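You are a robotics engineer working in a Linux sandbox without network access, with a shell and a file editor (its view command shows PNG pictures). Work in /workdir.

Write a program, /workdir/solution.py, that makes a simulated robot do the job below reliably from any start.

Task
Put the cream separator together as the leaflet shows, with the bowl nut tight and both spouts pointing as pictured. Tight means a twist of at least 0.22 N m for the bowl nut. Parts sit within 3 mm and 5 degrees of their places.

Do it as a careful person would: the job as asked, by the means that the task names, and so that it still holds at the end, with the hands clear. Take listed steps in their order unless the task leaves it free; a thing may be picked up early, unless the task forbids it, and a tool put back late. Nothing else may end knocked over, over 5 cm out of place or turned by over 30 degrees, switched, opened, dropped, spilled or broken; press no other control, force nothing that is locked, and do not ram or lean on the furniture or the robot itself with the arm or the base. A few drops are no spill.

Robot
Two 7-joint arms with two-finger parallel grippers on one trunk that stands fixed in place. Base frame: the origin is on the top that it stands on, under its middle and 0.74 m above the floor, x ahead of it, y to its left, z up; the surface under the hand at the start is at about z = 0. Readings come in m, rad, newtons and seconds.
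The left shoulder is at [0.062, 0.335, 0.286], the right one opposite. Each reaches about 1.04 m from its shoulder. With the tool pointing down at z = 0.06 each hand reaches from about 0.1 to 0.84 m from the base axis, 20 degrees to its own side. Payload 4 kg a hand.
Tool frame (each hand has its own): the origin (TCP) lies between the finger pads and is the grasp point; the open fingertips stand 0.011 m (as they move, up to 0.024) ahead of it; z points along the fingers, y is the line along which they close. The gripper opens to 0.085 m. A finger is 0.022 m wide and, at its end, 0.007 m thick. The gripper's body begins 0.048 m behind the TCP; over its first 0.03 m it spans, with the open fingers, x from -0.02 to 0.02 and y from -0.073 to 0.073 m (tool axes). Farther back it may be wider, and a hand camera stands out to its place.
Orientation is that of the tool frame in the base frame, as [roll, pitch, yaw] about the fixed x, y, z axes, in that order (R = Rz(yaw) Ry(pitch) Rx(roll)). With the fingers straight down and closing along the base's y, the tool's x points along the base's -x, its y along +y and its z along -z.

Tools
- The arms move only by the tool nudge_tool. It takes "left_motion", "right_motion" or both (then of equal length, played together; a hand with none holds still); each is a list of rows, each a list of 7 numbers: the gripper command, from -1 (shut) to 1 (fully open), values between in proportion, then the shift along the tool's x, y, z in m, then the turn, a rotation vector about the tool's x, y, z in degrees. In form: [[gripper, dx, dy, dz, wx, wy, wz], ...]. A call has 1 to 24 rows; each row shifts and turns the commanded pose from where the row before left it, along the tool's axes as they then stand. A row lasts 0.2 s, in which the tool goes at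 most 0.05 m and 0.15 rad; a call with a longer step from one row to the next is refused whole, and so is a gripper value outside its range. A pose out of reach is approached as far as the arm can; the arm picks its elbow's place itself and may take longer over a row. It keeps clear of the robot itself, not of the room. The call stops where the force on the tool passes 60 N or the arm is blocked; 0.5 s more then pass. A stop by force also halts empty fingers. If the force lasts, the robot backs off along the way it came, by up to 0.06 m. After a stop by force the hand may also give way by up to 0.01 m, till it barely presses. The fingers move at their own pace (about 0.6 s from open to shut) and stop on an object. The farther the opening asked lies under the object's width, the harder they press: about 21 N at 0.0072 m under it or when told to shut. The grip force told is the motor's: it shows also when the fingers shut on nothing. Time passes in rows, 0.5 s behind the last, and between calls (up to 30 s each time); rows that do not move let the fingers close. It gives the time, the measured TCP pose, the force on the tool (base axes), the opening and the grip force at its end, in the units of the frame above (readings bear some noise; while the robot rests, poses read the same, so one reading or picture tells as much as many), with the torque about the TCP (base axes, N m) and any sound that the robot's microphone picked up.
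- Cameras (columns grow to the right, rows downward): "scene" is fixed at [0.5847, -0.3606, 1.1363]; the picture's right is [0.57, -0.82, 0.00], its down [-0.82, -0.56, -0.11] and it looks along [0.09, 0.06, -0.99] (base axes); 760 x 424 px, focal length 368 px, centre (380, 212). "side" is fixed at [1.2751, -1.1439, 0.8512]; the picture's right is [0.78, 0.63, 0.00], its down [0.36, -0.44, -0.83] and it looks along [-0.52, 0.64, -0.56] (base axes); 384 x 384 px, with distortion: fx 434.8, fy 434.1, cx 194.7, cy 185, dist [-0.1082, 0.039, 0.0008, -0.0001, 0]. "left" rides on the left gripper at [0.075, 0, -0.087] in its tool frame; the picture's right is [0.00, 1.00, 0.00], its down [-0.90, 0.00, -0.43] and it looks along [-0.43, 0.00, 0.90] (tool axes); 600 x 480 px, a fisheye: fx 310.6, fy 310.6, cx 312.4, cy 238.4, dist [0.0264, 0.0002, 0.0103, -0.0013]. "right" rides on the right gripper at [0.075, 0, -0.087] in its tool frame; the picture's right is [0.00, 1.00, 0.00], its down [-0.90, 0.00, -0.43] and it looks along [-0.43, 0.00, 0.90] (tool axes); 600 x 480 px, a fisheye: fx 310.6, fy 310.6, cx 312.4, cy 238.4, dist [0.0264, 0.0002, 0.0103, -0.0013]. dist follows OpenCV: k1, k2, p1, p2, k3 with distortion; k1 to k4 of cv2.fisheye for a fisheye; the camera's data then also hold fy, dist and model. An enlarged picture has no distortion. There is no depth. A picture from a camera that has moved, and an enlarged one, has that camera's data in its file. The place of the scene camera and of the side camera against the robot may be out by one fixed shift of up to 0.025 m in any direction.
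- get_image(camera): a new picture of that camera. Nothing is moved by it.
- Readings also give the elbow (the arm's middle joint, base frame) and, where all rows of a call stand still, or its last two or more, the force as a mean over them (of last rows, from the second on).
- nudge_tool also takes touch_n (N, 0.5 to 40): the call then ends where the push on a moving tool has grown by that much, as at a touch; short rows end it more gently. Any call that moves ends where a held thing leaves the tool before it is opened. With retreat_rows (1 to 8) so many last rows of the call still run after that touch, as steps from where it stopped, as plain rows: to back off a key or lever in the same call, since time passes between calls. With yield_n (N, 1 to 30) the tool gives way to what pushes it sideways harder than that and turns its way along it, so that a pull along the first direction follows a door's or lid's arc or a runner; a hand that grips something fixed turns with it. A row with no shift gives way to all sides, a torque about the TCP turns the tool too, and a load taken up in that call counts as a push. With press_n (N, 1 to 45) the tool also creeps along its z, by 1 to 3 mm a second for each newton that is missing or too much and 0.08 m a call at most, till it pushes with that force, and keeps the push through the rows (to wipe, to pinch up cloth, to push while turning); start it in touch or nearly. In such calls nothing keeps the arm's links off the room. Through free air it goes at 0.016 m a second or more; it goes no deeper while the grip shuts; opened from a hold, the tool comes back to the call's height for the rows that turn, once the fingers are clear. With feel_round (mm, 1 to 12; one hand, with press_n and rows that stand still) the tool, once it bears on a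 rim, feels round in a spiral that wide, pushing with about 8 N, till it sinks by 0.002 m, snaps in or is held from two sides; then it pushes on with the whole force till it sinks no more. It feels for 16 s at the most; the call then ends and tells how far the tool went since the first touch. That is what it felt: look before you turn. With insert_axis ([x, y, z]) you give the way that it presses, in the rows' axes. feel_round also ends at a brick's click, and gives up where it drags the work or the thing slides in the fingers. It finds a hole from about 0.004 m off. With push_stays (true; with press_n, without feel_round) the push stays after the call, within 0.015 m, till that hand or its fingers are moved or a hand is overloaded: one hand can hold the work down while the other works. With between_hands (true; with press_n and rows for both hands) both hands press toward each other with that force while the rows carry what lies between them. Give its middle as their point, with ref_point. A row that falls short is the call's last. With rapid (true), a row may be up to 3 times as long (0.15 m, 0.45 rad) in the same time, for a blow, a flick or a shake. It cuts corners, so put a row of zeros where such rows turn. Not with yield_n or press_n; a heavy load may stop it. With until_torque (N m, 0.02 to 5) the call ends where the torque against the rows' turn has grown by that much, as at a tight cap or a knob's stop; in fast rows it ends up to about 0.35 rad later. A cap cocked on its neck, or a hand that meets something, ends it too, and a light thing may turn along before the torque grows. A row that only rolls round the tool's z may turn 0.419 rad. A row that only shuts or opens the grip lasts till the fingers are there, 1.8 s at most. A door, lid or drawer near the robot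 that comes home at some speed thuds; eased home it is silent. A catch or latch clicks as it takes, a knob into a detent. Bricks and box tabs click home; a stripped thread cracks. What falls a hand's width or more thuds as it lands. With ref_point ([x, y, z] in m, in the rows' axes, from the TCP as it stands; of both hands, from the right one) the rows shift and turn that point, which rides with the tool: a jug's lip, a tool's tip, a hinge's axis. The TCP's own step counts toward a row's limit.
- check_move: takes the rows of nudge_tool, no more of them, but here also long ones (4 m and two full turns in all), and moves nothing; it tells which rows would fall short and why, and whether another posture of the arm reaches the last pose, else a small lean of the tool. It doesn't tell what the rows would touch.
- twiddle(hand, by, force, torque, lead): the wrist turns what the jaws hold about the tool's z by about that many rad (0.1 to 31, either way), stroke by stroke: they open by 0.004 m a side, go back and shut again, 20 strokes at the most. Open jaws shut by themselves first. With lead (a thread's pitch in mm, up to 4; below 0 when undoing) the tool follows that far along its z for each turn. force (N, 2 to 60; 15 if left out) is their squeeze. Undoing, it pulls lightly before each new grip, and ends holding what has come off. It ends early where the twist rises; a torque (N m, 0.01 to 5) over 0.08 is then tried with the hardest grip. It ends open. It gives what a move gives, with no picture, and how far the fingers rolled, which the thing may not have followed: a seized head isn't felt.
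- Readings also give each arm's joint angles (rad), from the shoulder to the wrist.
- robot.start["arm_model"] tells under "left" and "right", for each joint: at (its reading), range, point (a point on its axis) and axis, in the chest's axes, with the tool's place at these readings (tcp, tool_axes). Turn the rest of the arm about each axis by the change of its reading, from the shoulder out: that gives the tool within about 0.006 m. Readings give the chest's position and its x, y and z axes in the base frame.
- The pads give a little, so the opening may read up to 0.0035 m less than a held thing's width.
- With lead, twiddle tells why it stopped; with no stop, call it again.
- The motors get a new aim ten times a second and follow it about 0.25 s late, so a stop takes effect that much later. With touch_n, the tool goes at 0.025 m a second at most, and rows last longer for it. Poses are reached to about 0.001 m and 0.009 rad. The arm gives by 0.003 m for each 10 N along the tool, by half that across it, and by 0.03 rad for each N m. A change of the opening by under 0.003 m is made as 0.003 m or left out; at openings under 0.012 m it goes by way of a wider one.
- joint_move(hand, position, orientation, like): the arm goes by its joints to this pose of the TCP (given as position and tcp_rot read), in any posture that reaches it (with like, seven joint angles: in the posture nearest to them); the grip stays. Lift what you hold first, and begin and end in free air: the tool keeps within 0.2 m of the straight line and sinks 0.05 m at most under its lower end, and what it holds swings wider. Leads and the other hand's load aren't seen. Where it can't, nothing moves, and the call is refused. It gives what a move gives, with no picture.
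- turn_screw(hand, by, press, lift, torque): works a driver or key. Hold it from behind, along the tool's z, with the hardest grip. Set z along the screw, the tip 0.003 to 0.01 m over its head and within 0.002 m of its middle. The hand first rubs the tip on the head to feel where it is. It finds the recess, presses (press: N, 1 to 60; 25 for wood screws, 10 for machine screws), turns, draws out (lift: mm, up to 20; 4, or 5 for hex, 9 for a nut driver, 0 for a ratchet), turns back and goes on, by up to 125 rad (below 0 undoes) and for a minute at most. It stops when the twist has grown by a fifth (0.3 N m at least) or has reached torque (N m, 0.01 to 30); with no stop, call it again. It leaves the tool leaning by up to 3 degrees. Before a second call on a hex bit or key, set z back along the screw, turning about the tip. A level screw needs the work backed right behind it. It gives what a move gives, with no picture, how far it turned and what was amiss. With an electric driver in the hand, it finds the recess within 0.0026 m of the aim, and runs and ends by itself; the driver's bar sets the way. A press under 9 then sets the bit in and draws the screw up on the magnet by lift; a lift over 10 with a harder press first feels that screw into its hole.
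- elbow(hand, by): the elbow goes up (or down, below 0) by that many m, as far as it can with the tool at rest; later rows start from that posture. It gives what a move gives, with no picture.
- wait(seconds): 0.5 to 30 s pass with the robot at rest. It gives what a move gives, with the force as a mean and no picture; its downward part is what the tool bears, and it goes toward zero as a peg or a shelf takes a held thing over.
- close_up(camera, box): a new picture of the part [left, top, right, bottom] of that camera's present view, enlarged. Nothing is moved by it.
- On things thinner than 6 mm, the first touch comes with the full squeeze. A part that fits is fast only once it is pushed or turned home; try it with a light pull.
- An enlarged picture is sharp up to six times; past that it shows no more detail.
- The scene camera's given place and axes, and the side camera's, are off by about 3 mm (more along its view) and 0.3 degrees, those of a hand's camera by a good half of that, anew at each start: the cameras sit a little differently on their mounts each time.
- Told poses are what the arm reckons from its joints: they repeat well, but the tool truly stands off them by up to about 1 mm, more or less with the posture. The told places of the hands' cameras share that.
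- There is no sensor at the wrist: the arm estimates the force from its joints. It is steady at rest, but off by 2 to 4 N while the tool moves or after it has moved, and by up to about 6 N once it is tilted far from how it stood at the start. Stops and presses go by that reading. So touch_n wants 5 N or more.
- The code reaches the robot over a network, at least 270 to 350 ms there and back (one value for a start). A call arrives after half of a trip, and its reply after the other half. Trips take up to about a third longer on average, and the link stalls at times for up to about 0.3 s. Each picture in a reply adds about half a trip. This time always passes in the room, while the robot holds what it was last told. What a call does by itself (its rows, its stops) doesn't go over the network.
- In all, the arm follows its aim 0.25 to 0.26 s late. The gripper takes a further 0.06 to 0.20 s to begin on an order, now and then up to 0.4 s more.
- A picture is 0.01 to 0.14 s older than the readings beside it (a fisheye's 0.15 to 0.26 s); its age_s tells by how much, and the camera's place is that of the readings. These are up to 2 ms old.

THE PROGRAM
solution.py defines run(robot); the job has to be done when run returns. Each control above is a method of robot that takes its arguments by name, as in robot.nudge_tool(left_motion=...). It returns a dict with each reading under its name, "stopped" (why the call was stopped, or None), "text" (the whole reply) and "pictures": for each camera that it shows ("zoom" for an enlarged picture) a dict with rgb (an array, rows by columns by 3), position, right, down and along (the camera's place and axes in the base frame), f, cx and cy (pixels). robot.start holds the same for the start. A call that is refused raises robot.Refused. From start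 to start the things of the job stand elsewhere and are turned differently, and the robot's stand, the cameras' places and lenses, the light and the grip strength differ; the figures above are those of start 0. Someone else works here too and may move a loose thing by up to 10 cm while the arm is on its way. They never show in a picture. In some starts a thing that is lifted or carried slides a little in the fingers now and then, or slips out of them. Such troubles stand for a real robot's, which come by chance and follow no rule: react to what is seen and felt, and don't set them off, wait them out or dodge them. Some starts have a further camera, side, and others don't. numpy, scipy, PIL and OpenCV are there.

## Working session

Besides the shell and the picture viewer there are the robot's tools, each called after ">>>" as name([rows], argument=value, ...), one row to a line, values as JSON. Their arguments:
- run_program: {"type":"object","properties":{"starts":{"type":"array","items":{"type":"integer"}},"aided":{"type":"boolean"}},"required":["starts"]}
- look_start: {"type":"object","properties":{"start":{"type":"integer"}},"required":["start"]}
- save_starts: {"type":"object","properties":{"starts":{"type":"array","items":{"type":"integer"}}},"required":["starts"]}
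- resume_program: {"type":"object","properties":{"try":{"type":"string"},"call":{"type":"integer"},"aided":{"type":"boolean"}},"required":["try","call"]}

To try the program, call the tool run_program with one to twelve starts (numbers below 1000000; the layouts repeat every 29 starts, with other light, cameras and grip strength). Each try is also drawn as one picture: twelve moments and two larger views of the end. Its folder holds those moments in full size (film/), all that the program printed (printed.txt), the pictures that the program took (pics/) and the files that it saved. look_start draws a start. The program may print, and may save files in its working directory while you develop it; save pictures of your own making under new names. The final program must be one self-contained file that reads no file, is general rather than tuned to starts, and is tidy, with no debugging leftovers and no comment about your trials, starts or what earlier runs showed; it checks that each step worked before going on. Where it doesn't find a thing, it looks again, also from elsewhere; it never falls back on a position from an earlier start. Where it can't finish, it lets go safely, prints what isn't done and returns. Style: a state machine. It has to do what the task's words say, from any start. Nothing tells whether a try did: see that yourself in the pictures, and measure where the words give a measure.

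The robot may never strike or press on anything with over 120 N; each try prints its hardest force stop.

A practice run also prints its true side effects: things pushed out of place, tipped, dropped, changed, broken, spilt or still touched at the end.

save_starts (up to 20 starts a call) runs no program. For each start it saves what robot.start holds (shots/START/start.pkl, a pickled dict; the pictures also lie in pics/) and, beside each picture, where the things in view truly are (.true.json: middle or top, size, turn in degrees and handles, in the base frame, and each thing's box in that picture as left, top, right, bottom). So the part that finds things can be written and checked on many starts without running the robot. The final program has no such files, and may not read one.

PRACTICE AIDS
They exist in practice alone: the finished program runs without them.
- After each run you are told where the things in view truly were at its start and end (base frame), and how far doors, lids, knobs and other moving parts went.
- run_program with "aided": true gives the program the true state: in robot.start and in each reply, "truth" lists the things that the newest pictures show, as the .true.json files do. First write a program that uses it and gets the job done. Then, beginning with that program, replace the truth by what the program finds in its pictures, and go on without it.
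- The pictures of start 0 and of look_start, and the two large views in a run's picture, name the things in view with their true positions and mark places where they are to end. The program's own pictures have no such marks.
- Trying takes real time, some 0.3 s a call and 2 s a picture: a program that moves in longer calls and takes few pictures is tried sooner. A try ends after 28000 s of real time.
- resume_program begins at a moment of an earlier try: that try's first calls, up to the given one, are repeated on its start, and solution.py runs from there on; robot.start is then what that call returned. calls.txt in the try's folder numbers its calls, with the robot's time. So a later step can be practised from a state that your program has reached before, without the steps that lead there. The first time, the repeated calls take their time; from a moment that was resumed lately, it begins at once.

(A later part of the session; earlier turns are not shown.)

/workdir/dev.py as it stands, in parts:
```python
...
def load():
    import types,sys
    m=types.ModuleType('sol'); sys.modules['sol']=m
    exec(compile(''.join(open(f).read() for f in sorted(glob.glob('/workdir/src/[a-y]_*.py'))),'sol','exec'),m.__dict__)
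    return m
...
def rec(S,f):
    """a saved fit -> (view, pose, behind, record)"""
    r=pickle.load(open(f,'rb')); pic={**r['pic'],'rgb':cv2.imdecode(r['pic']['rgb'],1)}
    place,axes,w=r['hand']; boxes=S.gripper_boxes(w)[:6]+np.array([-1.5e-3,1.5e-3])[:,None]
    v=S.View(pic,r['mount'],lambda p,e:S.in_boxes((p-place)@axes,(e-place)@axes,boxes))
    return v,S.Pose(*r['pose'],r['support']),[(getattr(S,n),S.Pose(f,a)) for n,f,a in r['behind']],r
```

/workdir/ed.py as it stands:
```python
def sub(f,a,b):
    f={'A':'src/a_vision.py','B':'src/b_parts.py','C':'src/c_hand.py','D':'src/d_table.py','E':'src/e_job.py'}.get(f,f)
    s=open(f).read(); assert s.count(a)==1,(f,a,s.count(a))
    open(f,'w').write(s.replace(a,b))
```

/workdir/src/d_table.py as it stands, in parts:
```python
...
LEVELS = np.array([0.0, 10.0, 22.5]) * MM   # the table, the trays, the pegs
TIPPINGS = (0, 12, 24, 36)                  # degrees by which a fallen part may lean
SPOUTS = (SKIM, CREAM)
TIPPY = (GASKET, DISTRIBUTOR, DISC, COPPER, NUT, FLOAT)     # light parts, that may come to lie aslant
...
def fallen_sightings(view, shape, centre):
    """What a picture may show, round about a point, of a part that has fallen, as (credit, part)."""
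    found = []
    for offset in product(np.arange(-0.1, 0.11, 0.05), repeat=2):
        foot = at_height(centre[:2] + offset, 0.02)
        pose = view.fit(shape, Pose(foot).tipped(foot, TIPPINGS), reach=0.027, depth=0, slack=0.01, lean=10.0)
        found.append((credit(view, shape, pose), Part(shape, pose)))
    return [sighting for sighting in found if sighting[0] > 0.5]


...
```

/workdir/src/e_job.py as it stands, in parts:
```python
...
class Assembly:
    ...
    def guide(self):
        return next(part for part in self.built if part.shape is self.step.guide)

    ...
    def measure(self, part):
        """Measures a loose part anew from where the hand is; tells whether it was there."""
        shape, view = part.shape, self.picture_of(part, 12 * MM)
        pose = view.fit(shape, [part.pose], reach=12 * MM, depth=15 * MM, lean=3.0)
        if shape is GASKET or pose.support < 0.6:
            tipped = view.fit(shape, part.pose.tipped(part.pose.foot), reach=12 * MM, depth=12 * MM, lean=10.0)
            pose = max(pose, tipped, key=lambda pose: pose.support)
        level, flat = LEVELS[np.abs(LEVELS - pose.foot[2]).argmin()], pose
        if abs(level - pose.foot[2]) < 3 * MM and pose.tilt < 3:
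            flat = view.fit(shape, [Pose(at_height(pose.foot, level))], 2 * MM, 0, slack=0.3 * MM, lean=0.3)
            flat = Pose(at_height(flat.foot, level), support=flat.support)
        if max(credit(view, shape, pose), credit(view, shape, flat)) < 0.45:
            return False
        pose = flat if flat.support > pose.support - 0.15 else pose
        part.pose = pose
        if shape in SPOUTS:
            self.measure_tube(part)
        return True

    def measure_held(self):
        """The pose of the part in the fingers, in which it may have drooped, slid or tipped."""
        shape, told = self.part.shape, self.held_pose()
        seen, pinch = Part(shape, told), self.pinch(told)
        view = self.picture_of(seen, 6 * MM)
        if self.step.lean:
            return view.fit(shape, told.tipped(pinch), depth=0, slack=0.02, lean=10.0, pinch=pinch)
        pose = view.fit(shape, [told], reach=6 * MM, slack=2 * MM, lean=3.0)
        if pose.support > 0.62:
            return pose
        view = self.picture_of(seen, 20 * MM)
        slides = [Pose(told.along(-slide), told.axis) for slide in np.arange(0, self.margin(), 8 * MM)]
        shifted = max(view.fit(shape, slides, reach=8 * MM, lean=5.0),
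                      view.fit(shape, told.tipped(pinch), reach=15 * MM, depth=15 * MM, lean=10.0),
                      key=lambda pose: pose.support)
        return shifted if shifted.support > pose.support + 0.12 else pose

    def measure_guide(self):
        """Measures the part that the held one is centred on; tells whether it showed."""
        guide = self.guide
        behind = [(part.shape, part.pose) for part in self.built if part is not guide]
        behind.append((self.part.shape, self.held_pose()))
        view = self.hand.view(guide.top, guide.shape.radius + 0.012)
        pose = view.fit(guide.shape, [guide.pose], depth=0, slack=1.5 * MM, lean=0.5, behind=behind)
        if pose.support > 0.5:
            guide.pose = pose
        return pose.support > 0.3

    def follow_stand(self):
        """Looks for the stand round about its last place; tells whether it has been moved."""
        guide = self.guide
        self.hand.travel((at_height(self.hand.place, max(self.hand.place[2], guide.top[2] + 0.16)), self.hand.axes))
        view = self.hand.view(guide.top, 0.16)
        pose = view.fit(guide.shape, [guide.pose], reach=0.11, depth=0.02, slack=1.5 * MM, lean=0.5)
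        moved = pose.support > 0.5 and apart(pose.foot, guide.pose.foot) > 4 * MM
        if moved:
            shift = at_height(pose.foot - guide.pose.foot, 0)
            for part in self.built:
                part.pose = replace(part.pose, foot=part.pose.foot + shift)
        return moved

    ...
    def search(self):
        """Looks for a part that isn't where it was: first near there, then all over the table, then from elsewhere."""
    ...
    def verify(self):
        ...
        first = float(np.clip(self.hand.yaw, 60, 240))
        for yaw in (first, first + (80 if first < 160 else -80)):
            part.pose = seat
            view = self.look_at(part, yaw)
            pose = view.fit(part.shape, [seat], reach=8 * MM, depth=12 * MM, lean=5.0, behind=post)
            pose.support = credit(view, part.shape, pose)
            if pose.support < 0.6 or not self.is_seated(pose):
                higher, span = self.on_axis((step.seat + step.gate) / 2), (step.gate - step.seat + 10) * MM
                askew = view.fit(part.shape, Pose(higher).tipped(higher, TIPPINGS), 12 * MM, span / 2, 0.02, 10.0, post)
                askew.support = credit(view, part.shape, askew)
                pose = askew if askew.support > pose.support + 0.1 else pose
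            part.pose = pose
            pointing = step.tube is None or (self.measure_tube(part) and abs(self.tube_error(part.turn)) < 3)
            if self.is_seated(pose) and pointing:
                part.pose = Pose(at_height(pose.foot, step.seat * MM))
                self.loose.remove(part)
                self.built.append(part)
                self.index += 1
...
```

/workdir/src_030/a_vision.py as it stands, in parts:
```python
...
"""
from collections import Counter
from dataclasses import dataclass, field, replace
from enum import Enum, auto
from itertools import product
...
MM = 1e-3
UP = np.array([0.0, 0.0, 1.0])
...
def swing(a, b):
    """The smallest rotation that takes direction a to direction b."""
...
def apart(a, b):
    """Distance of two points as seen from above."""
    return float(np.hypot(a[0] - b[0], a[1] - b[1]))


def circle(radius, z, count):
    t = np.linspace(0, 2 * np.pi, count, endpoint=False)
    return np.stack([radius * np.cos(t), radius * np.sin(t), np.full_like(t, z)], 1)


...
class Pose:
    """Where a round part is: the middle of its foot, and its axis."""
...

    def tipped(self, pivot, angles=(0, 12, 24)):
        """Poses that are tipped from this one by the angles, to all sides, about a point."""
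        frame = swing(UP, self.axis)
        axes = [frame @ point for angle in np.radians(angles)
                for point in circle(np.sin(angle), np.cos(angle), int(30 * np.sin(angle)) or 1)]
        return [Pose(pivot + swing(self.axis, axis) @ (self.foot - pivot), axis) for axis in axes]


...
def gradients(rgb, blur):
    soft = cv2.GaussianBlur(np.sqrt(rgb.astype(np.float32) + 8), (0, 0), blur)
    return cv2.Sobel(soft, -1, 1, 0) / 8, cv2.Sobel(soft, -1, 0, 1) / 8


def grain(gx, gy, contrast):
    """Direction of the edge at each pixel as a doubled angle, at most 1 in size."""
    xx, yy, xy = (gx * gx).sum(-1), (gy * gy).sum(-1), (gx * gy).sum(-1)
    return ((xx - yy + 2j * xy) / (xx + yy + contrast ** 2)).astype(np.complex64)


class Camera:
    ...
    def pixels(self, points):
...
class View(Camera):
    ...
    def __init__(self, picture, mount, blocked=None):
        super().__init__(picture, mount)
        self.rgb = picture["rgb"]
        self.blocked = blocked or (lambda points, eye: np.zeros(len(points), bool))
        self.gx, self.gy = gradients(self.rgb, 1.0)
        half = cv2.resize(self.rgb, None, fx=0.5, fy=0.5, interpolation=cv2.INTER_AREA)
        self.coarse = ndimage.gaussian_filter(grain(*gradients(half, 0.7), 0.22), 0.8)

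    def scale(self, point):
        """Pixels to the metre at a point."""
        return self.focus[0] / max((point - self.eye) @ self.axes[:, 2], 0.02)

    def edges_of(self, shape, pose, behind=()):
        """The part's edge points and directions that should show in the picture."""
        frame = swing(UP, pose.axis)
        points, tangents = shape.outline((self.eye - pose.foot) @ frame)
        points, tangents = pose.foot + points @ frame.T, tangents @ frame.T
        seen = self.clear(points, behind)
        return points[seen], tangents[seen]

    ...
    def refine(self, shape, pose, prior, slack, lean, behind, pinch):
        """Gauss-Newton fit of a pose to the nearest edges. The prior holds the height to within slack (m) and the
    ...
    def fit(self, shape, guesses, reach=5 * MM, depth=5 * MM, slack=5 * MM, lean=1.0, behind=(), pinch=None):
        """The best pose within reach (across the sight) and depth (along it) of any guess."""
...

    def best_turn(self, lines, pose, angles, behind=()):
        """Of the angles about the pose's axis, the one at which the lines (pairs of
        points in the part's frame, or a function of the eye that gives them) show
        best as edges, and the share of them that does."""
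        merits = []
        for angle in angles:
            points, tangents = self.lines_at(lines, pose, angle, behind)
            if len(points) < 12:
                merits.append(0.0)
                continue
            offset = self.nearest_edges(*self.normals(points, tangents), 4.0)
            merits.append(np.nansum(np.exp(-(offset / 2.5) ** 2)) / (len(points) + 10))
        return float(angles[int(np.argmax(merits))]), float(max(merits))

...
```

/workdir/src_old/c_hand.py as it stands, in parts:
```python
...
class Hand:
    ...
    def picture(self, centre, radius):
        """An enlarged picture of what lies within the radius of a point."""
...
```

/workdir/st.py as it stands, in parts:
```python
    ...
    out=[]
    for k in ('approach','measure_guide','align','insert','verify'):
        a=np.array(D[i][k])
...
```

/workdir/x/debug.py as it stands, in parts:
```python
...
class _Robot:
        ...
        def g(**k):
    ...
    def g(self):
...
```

View /workdir/v/m.png

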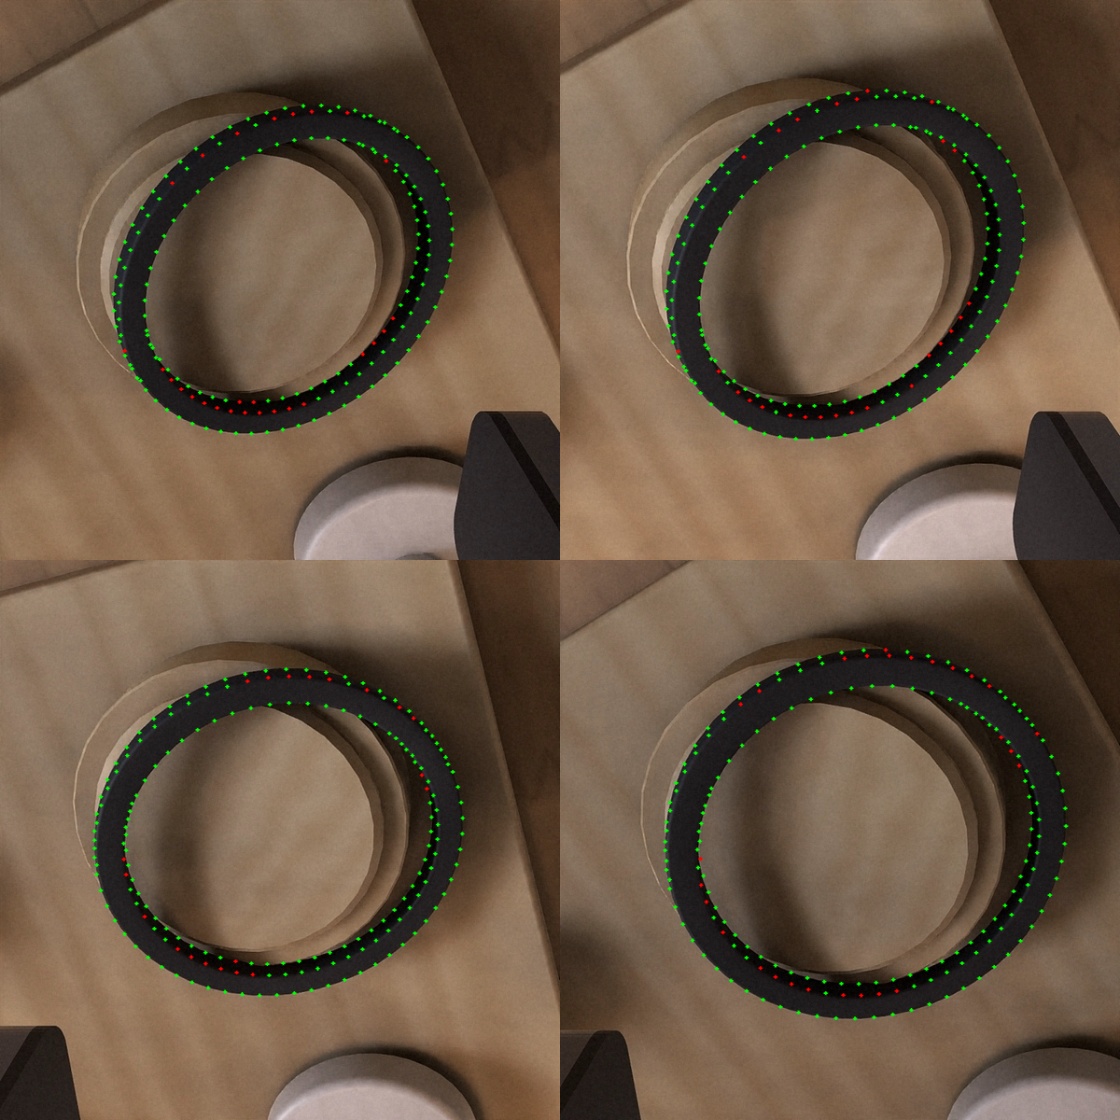

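```bash
cd /workdir && cp -r src src_031 && cat > e3.py <<'EOF'
from ed import sub
sub('A','from collections import Counter\n','from collections import Counter\nfrom copy import copy\n')
sub('A','''    def tipped(self, pivot, angles=(0, 12, 24)):
        """Poses that are tipped from this one by the angles, to all sides, about a point."""
        frame = swing(UP, self.axis)
        axes = [frame @ point for angle in np.radians(angles)
                for point in circle(np.sin(angle), np.cos(angle), int(30 * np.sin(angle)) or 1)]
''','''    def tipped(self, pivot, most, step):
        """Poses that are tipped from this one about a point, to all sides, by up to most degrees."""
        frame = swing(UP, self.axis)
        axes = [frame @ point for angle in np.radians(np.arange(0, most + 1, step))
                for point in circle(np.sin(angle), np.cos(angle), int(360 / step * np.sin(angle)) or 1)]
''')
sub('A','''        self.rgb = picture["rgb"]
        self.blocked = blocked or (lambda points, eye: np.zeros(len(points), bool))
        self.gx, self.gy = gradients(self.rgb, 1.0)
        half = cv2.resize(self.rgb, None, fx=0.5, fy=0.5, interpolation=cv2.INTER_AREA)
        self.coarse = ndimage.gaussian_filter(grain(*gradients(half, 0.7), 0.22), 0.8)
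''','''        self.blocked = blocked or (lambda points, eye: np.zeros(len(points), bool))
        self.develop(picture["rgb"])

    def develop(self, rgb):
        self.rgb, self.size = rgb, np.array(rgb.shape[1::-1])
        self.gx, self.gy = gradients(rgb, 1.0)
        half = cv2.resize(rgb, None, fx=0.5, fy=0.5, interpolation=cv2.INTER_AREA)
        self.coarse = ndimage.gaussian_filter(grain(*gradients(half, 0.7), 0.22), 0.8)

    def reduced(self, factor):
        """The same view with fewer pixels."""
        view = copy(self)
        view.focus, view.centre = self.focus * factor, (self.centre + 0.5) * factor - 0.5
        view.develop(cv2.resize(self.rgb, None, fx=factor, fy=factor, interpolation=cv2.INTER_AREA))
        return view
''')
sub('A','''    def best_turn(self''','''    def fit_tipped(self, shape, pose, pivot, reach, depth, most=32, behind=(), pinch=None):
        """The best pose of a part that may be tipped about a point. It is first sought in a picture
        that is coarse enough for the steps between the guesses."""
        rough = self.reduced(min(80 / (shape.radius * self.scale(pose.foot)), 1.0))
        guess = rough.fit(shape, pose.tipped(pivot, most, 8), reach, depth, 0.02, 10.0, behind, pinch)
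        return self.refine(shape, guess, guess, 0.02, 10.0, behind, pinch)

    def best_turn(self''')
sub('D','Pose(foot).tipped(foot, TIPPINGS)','Pose(foot).tipped(foot, 36, 12)')
sub('D','TIPPINGS = (0, 12, 24, 36)                  # degrees by which a fallen part may lean\n','')
sub('E','''            tipped = view.fit(shape, part.pose.tipped(part.pose.foot), reach=12 * MM, depth=12 * MM, lean=10.0)
''','''            tipped = view.fit_tipped(shape, Pose(part.pose.foot), part.pose.foot, 12 * MM, 14 * MM, most=40)
''')
sub('E','''            return view.fit(shape, told.tipped(pinch), depth=0, slack=0.02, lean=10.0, pinch=pinch)
''','''            return view.fit_tipped(shape, told, pinch, 5 * MM, 0, pinch=pinch)
''')
sub('E','''                      view.fit(shape, told.tipped(pinch), reach=15 * MM, depth=15 * MM, lean=10.0),
                      key=lambda pose: pose.support)
''','''                      view.fit_tipped(shape, told, pinch, 15 * MM, 15 * MM), key=lambda pose: pose.support)
''')
sub('E','''                askew = view.fit(part.shape, Pose(higher).tipped(higher, TIPPINGS), 12 * MM, span / 2, 0.02, 10.0, post)
''','''                askew = view.fit_tipped(part.shape, Pose(higher), higher, 12 * MM, span / 2, behind=post)
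''')
sub('E','''        pose = view.fit(guide.shape, [guide.pose], depth=0, slack=1.5 * MM, lean=0.5, behind=behind)
''','''        pose = view.fit(guide.shape, [guide.pose], reach=1.5 * MM, depth=0, slack=1.5 * MM, lean=0.5, behind=behind)
''')
sub('E','apart(pose.foot, guide.pose.foot) > 4 * MM','apart(pose.foot, guide.pose.foot) > 2 * MM')
EOF
python3 e3.py; cat > t26.py <<'EOF'
from dev import *
import sys,time,os
from multiprocessing import Pool
S=load(); MM=1e-3
def one(f):
    v,pose,beh,r=rec(S,f); sh=getattr(S,r['shape']); g=S.Pose(*r['guesses'][0]); t=time.time(); kw=r['kw']
    if 'measure_held' in f: p=v.fit_tipped(sh,g,kw['pinch'],5*MM,0,pinch=kw['pinch'])
    elif 'verify' in f: p=v.fit_tipped(sh,g,g.foot,12*MM,10*MM,behind=beh)
    else: p=v.fit_tipped(sh,S.Pose(g.foot),g.foot,12*MM,14*MM,most=40)
    return f,pose,p,time.time()-t
if __name__=='__main__':
  for pat in ('measure_1b','measure_held_1','verify_1b'):
    fs=[f for b in ('028','029','031') for f in sorted(glob.glob(f'runs/{b}_start*/ov/*_{pat}.pkl')) if not (b=='028' and 'held' in pat)]
    out=Pool(2).map(one,fs); print(pat,len(fs),np.mean([o[3] for o in out]))
    for f,a,b,t in out:
        if abs(a.support-b.support)>0.08 or b.support<0.65 or np.linalg.norm(a.foot-b.foot)>1*MM: print('  ',f[5:23],' | '.join('%.2f %s t%.0f'%(p.support,p.foot*1e3,p.tilt) for p in (a,b)))
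EOF
time python3 t26.py
```

```text
measure_1b 122 1.1525923228654704
   028_start29/ov/061 0.66 [ 670.63 -348.05   22.04] t14 | 0.64 [ 670.66 -348.04   22.09] t14
   028_start30/ov/078 0.66 [ 542.87 -188.18   87.01] t9 | 0.64 [ 542.83 -188.17   86.98] t9
   028_start30/ov/082 0.66 [ 542.26 -189.57   86.17] t7 | 0.63 [ 542.26 -189.58   86.18] t7
   028_start30/ov/086 0.51 [ 542.52 -190.53   82.4 ] t3 | 0.60 [ 542.2  -190.43   82.67] t0
   028_start30/ov/093 0.55 [ 542.73 -190.62   82.36] t0 | 0.48 [ 542.77 -190.76   82.05] t1
   028_start30/ov/098 0.56 [ 542.65 -190.48   82.84] t0 | 0.51 [ 543.15 -191.72   83.8 ] t3
   028_start30/ov/103 0.58 [ 542.65 -190.89   82.53] t0 | 0.58 [ 542.63 -190.88   82.52] t0
   028_start30/ov/110 0.56 [ 543.21 -190.96   82.95] t0 | 0.48 [ 543.46 -191.21   82.57] t2
   028_start32/ov/083 0.61 [ 552.77 -186.29   87.  ] t9 | 0.44 [ 554.03 -187.93   87.4 ] t6
   028_start32/ov/087 0.59 [ 551.83 -189.18   82.62] t0 | 0.59 [ 551.83 -189.18   82.6 ] t0
   028_start32/ov/092 0.55 [ 552.72 -189.39   82.97] t0 | 0.46 [ 552.9  -189.85   83.16] t1
   028_start32/ov/099 0.64 [ 552.4  -188.45   82.85] t0 | 0.61 [ 552.4  -188.44   82.84] t0
   028_start32/ov/103 0.53 [ 551.13 -188.85   82.96] t1 | 0.52 [ 551.12 -188.84   82.96] t1
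   028_start32/ov/108 0.48 [ 551.55 -188.68   83.21] t1 | 0.52 [ 551.44 -188.22   82.65] t1
   028_start32/ov/115 0.56 [ 551.21 -188.63   82.47] t1 | 0.55 [ 551.22 -188.63   82.47] t1
   028_start35/ov/090 0.56 [ 542.83 -189.63   82.53] t0 | 0.56 [ 542.83 -189.62   82.53] t0
   028_start35/ov/094 0.54 [ 543.25 -189.55   82.68] t0 | 0.53 [ 543.21 -189.47   82.55] t0
   028_start35/ov/102 0.53 [ 542.79 -190.32   82.33] t0 | 0.49 [ 542.91 -190.25   81.75] t3
   028_start35/ov/106 0.55 [ 542.6  -191.35   82.42] t1 | 0.50 [ 542.7  -191.46   81.99] t2
   028_start35/ov/110 0.51 [ 542.6  -191.15   82.52] t1 | 0.55 [ 542.61 -191.16   82.56] t1
   028_start35/ov/117 0.52 [ 542.96 -190.33   82.43] t1 | 0.49 [ 543.09 -190.59   82.35] t2
   028_start36/ov/080 0.64 [ 534.74 -185.     87.41] t11 | 0.43 [ 539.48 -188.95   94.88] t7
   028_start36/ov/084 0.66 [ 533.53 -186.87   87.2 ] t10 | 0.36 [ 535.99 -191.05   85.97] t17
   028_start36/ov/088 0.63 [ 533.83 -187.2    87.32] t10 | 0.34 [ 538.24 -190.92   93.18] t2
   028_start36/ov/094 0.51 [ 533.91 -189.08   82.48] t0 | 0.53 [ 533.89 -189.15   82.28] t1
   028_start36/ov/099 0.54 [ 534.5  -189.27   82.28] t0 | 0.49 [ 535.32 -191.17   84.48] t2
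   028_start36/ov/104 0.52 [ 535.08 -189.34   82.7 ] t0 | 0.48 [ 536.43 -190.37   84.92] t2
   028_start36/ov/112 0.59 [ 534.62 -188.96   82.37] t0 | 0.52 [ 535.07 -189.04   82.32] t2
   028_start38/ov/062 0.55 [ 678.69 -346.22   22.37] t12 | 0.76 [ 677.91 -346.67   22.28] t15
   028_start39/ov/078 0.61 [ 542.24 -186.75   87.3 ] t11 | 0.63 [ 542.24 -186.75   87.32] t11
   028_start39/ov/082 0.55 [ 542.96 -191.6    83.55] t2 | 0.61 [ 542.36 -191.26   82.65] t1
   028_start39/ov/086 0.61 [ 542.56 -191.49   82.52] t1 | 0.61 [ 542.56 -191.48   82.49] t1
   028_start39/ov/094 0.59 [ 543.32 -192.38   82.9 ] t1 | 0.58 [ 543.28 -192.38   82.83] t0
   028_start39/ov/099 0.55 [ 543.85 -192.32   83.55] t1 | 0.54 [ 543.26 -191.6    82.79] t0
   028_start39/ov/104 0.57 [ 544.91 -194.01   83.27] t1 | 0.57 [ 544.9  -194.01   83.27] t1
   028_start39/ov/111 0.57 [ 545.3  -193.25   83.03] t1 | 0.57 [ 545.51 -193.36   83.52] t1
   028_start40/ov/081 0.66 [ 548.84 -189.96   86.74] t9 | 0.35 [ 551.24 -192.52   86.87] t8
   028_start40/ov/085 0.67 [ 548.27 -190.5    86.17] t7 | 0.37 [ 550.13 -193.09   84.47] t16
   028_start40/ov/089 0.52 [ 548.68 -191.7    82.13] t1 | 0.52 [ 548.64 -191.67   82.07] t1
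   028_start40/ov/096 0.54 [ 549.   -192.08   82.35] t0 | 0.57 [ 549.01 -192.08   82.38] t0
   028_start40/ov/100 0.54 [ 548.48 -192.34   82.3 ] t1 | 0.54 [ 548.48 -192.34   82.32] t1
   028_start40/ov/105 0.54 [ 549.21 -192.19   82.47] t2 | 0.52 [ 549.02 -192.33   82.12] t2
   028_start40/ov/111 0.54 [ 548.1  -192.23   82.36] t1 | 0.54 [ 548.1  -192.24   82.4 ] t1
   029_start32/ov/052 0.71 [ 671.76 -338.01   21.53] t18 | 0.82 [ 671.73 -338.     21.31] t18
   029_start32/ov/077 0.35 [454.33 -18.62  16.7 ] t3 | 0.37 [453.43 -20.9    7.18] t6
   029_start34/ov/051 0.59 [ 671.29 -338.03   21.73] t13 | 0.83 [ 671.39 -338.85   21.58] t15
   031_start42/ov/059 0.46 [ 675.83 -341.48   13.51] t21 | 0.83 [ 678.56 -337.72   21.77] t16
   031_start42/ov/065 0.44 [ 676.82 -339.67   16.26] t21 | 0.85 [ 678.67 -337.9    21.87] t16
   031_start42/ov/069 0.46 [ 674.79 -339.     12.96] t25 | 0.84 [ 678.84 -337.78   22.  ] t17
   031_start42/ov/077 0.44 [ 676.14 -339.49   13.53] t23 | 0.82 [ 678.78 -337.8    21.86] t16
   031_start42/ov/085 0.42 [ 675.41 -341.6    12.51] t22 | 0.83 [ 678.78 -337.85   22.02] t16
   031_start42/ov/096 0.46 [ 674.   -338.33   12.53] t25 | 0.84 [ 678.76 -337.65   22.  ] t16
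measure_held_1 24 0.20013028383255005
verify_1b 37 0.490438242216368
   028_start30/ov/076 0.82 [ 542.81 -188.58   87.95] t9 | 0.74 [ 542.78 -188.6    87.66] t8
   028_start32/ov/079 0.75 [ 552.41 -186.53   86.26] t8 | 0.63 [ 552.56 -186.55   86.75] t9
   028_start35/ov/084 0.84 [ 542.23 -186.     88.14] t11 | 0.73 [ 542.22 -186.01   88.23] t11
   028_start36/ov/078 0.82 [ 534.67 -184.9    87.53] t10 | 0.70 [ 534.68 -184.86   87.84] t11
   028_start39/ov/074 0.77 [ 542.18 -187.01   87.74] t11 | 0.69 [ 542.2  -187.01   87.82] t11
   028_start39/ov/076 0.88 [ 542.24 -186.99   88.11] t10 | 0.75 [ 542.23 -187.01   87.95] t10
   029_start34/ov/068 0.83 [ 532.83 -188.43   88.14] t11 | 0.74 [ 532.83 -188.42   88.23] t11
   029_start35/ov/065 0.78 [ 542.66 -185.18   88.35] t14 | 0.68 [ 542.66 -185.17   88.39] t14
   029_start35/ov/067 0.67 [ 542.6  -185.13   87.49] t12 | 0.61 [ 542.6  -185.13   87.49] t12
   029_start35/ov/074 0.60 [ 542.58 -191.53   82.5 ] t22 | 0.80 [ 537.07 -180.61   84.88] t28
   029_start40/ov/068 0.81 [ 547.85 -190.47   86.95] t8 | 0.72 [ 547.85 -190.47   86.95] t8
   031_start47/ov/131 0.83 [ 537.6  -192.28   87.43] t13 | 0.75 [ 537.63 -192.32   87.71] t13
real	1m26.911s
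user	2m45.813s
sys	0m0.994s
```

```bash
cd /workdir && ls runs/031_start45/film; cat > endv.py <<'EOF'
import sys,glob,cv2,numpy as np
b=sys.argv[1]; ims=[]
for d in sorted(glob.glob(f'runs/{b}_start*')):
    im=cv2.imread(sorted(glob.glob(d+'/film/*'))[-1]); print(d[-2:],im.shape,end='; ')
    ims.append(im)
EOF
python3 endv.py 031; sed -i "s/'measure_guide','align'/'measure_guide','measure_held'/" st.py; python3 st.py 031 | sed 's/.*| _held/held/; s/| nsert.*//' | cat -n
```

```text
00_0s.png
01_37s.png
02_93s.png
03_128s.png
04_164s.png
05_208s.png
06_294s.png
07_370s.png
08_466s.png
09_578s.png
10_918s.png
11_1067s.png
41 (400, 640, 3); 42 (400, 640, 3); 43 (400, 640, 3); 44 (400, 640, 3); 45 (400, 640, 3); 46 (400, 640, 3); 47 (400, 640, 3); 48 (400, 640, 3); 49 (400, 640, 3); 50 (400, 640, 3); 51 (400, 640, 3); 52 (400, 640, 3);      1	held xy0.9 z-0.1..1.0 t0.8 s0.73 
     2	held xy2.3 z1.1..12.6 t20.9 s0.84 
     3	held xy1.4 z-1.0..-0.1 t0.7 s0.93 
     4	held xy1.2 z0.2..3.5 t3.4 s0.92 
     5	held xy1.0 z0.1..2.1 t3.9 s0.90 
     6	held xy1.4 z0.1..1.1 t1.5 s0.93 
     7	held xy1.1 z-0.1..1.4 t1.5 s0.91 
     8	held xy1.0 z0.0..1.2 t1.7 s0.92 
     9	held xy1.5 z-0.3..2.4 t4.1 s0.91 
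    10	held xy1.2 z-0.5..0.7 t0.5 s0.90 
    11	held xy1.3 z-0.6..0.4 t0.6 s0.74 
    12	held xy0.9 z-0.6..0.2 t0.5 s0.82 
    13	held xy2.5 z-0.4..1.4 t1.2 s0.57 
    14	held xy2.9 z-4.1..-0.4 t2.5 s0.71 
    15	held xy2.4 z-0.9..0.7 t0.8 s0.66 
    16	held xy1.1 z-1.0..0.5 t1.4 s0.56 
    17	held xy14.9 z-6.1..0.5 t2.7 s0.23 
    18	held xy1.9 z0.5..2.7 t3.2 s0.62 
```

View /workdir/runs/031_start45/film.png

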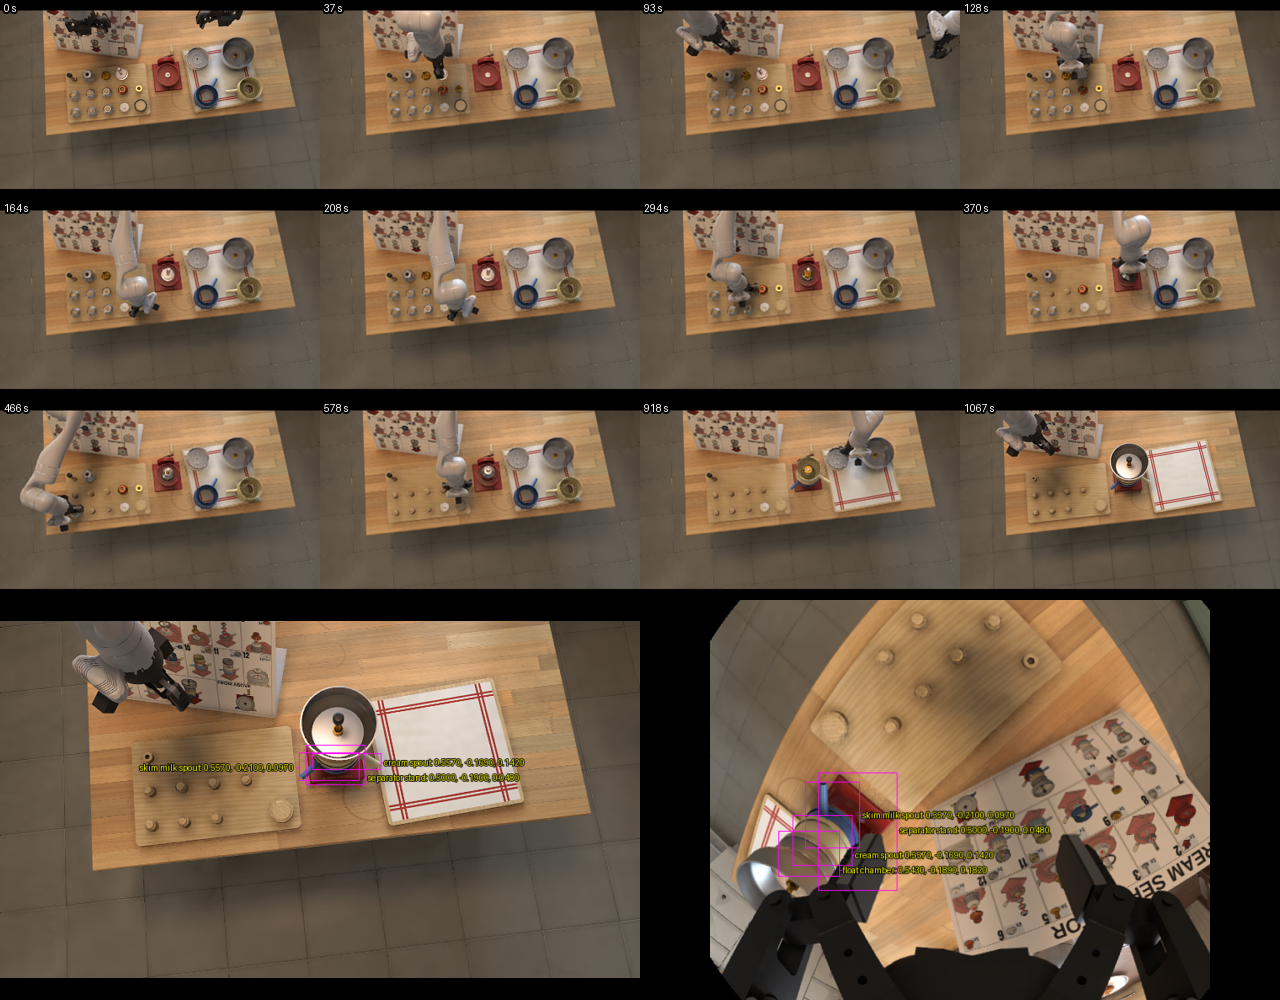

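```bash
cd /workdir && cat > t27.py <<'EOF'
import sys,re,glob,numpy as np,collections
np.set_printoptions(precision=1,suppress=True,linewidth=220,sign=' ')
R=collections.defaultdict(list)
for f in sorted(sum([glob.glob(f'runs/{b}_start*/log.txt') for b in sys.argv[1:]],[])):
    last={}; axis=None; row={}
    for l in open(f):
        m=re.match(r'\[\d+\]\s+fit (\w+) \w+ d \[(.*?)\] at \[(.*?)\] tilt (\S+) (\S+)',l)
        if m: last[m[1]]=np.array([*map(float,m[3].split())]); last[m[1]+'d']=np.array([*map(float,m[2].split())]); continue
        m=re.match(r'\[\d+\] (\w+)\((\d+)\) -> (\w+) t=\d+ ?(.*)',l)
        if not m: continue
        i=int(m[2])
        if m[1]=='calibrate': axis=last['calibrate'][:2]
        if m[1]=='locate': g=m[4]
        if m[1]=='insert': ins=np.array([*map(float,re.search(r'\[(.*?)\]',m[4])[1].split())])
        if m[1]=='verify' and m[3]=='CHOOSE':
            R[i].append([*(last['measure_guide'][:2]-axis),*last['measure_heldd'],*ins[:2],*(last['verify'][:2]-axis),*last['verifyd'][:2]]); R[i,'g'].append(g.replace('right ','').replace('.00',''))
for i in [0,2,9,10,11,12,13,14,15,16,17]:
    a=np.array(R[i]); m,s=a.mean(0),a.std(0)
    print(i,'guide',m[:2],s[:2],'held',m[2:5],'ins',m[5:7],s[5:7],'verify-axis',m[7:9],s[7:9],'verify-guide',m[9:],s[9:])
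for i in (12,13,14,15,16,17): print(i,R[i,'g'])
EOF
python3 t27.py 031; grep -B8 -A12 "measure_held TANK.* 0.[0-4].$" runs/031_start*/log.txt | cut -c14-170 | head -40
```

```text
0 guide [ 0.5  0. ] [ 0.1  0.4] held [ 0.1 -0.1  0.4] ins [ 0.3 -0.2] [ 0.6  0.1] verify-axis [ 0.6  0.1] [ 0.3  0.4] verify-guide [ 0.1  0.1] [ 0.3  0.3]
2 guide [ 0.4 -0.1] [ 0.2  0.4] held [-0.1 -0.3 -0.6] ins [-0.2  0.1] [ 0.5  0.4] verify-axis [ 0.3  0.3] [ 0.5  0.6] verify-guide [-0.1  0.4] [ 0.4  0.5]
9 guide [ 0.1  0.3] [ 0.5  0.5] held [-0.1 -0.1  0.1] ins [ 0.2  0.1] [ 0.4  0.4] verify-axis [ 0.2  0.5] [ 0.8  0.7] verify-guide [ 0.1  0.2] [ 0.6  0.5]
10 guide [ 0.1  0.2] [ 0.4  0.6] held [ 0.1 -0.1 -0.1] ins [ 0.3 -0.1] [ 0.4  0.4] verify-axis [ 0.1  0.4] [ 0.7  0.4] verify-guide [ 0.   0.1] [ 0.5  0.3]
11 guide [ 0.2  0.2] [ 0.4  0.6] held [ 0.1 -0.1 -0.2] ins [ 0.3 -0.2] [ 0.3  0.2] verify-axis [ 0.4 -0.2] [ 0.4  0.5] verify-guide [ 0.2 -0.4] [ 0.5  0.4]
12 guide [-0.1  0.3] [ 0.4  0.5] held [ 0.8 -1.4  0.7] ins [ 0.2 -0.2] [ 0.3  0.4] verify-axis [ 0.3  0.4] [ 0.4  0.6] verify-guide [ 0.4  0.1] [ 0.3  0.3]
13 guide [-0.1  0.3] [ 0.5  0.5] held [-0.2 -1.6 -1.4] ins [ 0.3  0.1] [ 0.3  0.3] verify-axis [ 0.7  0.3] [ 0.8  0.8] verify-guide [ 0.8  0. ] [ 0.4  0.6]
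14 guide [ 0.3  0.6] [ 0.6  0.7] held [-0.1  0.5 -0.2] ins [-0.  -0.1] [ 0.5  0.2] verify-axis [ 0.6  0.6] [ 0.9  0.9] verify-guide [ 0.2  0. ] [ 0.6  0.3]
15 guide [-0.1  0.8] [ 0.9  0.9] held [ 5.1  0.2 -2.3] ins [ 0.   0.1] [ 0.4  0.3] verify-axis [-0.4  0.9] [ 1.   0.9] verify-guide [-0.3  0.1] [ 0.4  0.5]
16 guide [ 0.4  0.9] [ 0.8  1. ] held [ 1.2 -1.5 -4.1] ins [-0.1 -0. ] [ 0.5  0.5] verify-axis [ 0.6  0.5] [ 1.1  1.2] verify-guide [ 0.2 -0.4] [ 0.6  0.7]
17 guide [ 0.6  0.5] [ 1.2  1.2] held [-1.  -0.   1.3] ins [-0.1 -0. ] [ 0.3  0.3] verify-axis [ 1.8  0.3] [ 1.5  1.1] verify-guide [ 1.2 -0.2] [ 0.5  0.4]
12 ['60 1 224.50', '60 1 228.25', '60 1 223.25', '60 1 225.25', '60 1 223.50', '60 1 229.75', '60 1 224', '60 1 224', '60 1 225.75', '60 1 221.75', '60 1 224.75']
13 ['120 1 267.50', '60 1 210.75', '60 1 206', '60 1 210.75', '60 1 205', '60 1 215', '60 1 208', '60 1 209', '60 1 209.25', '60 1 205.25', '60 1 210.50']
14 ['180 -1 180', '180 1 180', '150 -1 150', '180 -1 180', '180 -1 180', '180 1 180', '180 -1 180', '180 -1 180', '180 -1 180', '180 -1 180', '180 1 180']
15 ['180 0 180', '180 0 180', '180 0 180', '180 0 180', '180 0 180', '180 0 180', '180 0 180', '180 0 180', '180 0 180', '180 0 180', '180 0 180']
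16 ['180 1 180', '180 1 180', '180 1 180', '180 1 180', '180 1 180', '180 1 180', '180 1 180', '180 1 180', '180 1 180', '180 1 180', '180 1 180']
17 ['180 0 180', '180 0 180', '180 0 180', '180 0 180', '180 0 180', '180 0 180', '180 0 180', '180 0 180', '180 0 180', '180 0 180', '180 0 180']
t41/log.txt-[406]   fit measure TANK d [-2.4 -2.6 -0.6] at [464.6 159.7   8.8] tilt 0.2 0.93
t41/log.txt-[406]   fit measure TANK d [ 0.1 -0.2 -0.9] at [464.8 159.5   9.1] tilt 0.1 0.92
t41/log.txt-[406] locate(16) -> APPROACH t=1095 right 180 1 180.00
t41/log.txt-[410]   fit approach TANK d [-0.1  0.2 -1.6] at [464.7 159.7   8.4] tilt 0.2 0.79
t41/log.txt-[410] approach(16) -> PICK t=1101
t41/log.txt-[412] pick(16) -> CARRY t=1105 w 4.5 [ 46  47   1  73   0  61 -45]
t41/log.txt-[414]   fit measure_guide CHAMBER d [ 0.6  0.3 -0.7] at [ 539.  -190.2  162.8] tilt 0.5 0.74
t41/log.txt-[414] carry(16) -> ALIGN t=1110
t41/log.txt:[416]   fit measure_held TANK d [11.7 -9.3  0.5] at [ 551.3 -199.8  244.4] tilt 2.7 0.23
t41/log.txt-[417]   fit measure_held TANK d [  2.4  -2.7 -17.4] at [ 542.  -193.1  226.5] tilt 1.4 0.75
t41/log.txt-[417]   fit measure_held TANK d [  2.4  -2.8 -17.3] at [ 542.  -193.3  226.7] tilt 1.4 0.74
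t41/log.txt-[418] align(16) -> INSERT t=1118
t41/log.txt-[420]   touch [ 537.1 -264.9  275.1] [ 0.1 -0.4  0.6]
t41/log.txt-[420] insert(16) -> RELEASE t=1123 [-0.2 -0.1 -0.9] w 3.9
t41/log.txt-[422] release(16) -> VERIFY t=1125 [ 9 24  4 77 -3 79 -5]
t41/log.txt-[424]   fit verify TANK d [-0.  -0.9 -0.4] at [ 539.  -191.1  189.9] tilt 0.1 0.94
t41/log.txt-[424] verify(16) -> CHOOSE t=1127
t41/log.txt-[424] choose(17) -> LOCATE t=1127
t41/log.txt-[426]   fit measure PLUG d [ 1.9 -0.2  0.7] at [ 493.6 -643.9   10.3] tilt 0.3 0.74
t41/log.txt-[426]   fit measure PLUG d [-0.1 -0.1  0. ] at [ 493.5 -644.    10. ] tilt 0.2 0.75
t41/log.txt-[426] locate(17) -> APPROACH t=1133 right 180 0 180.00
```

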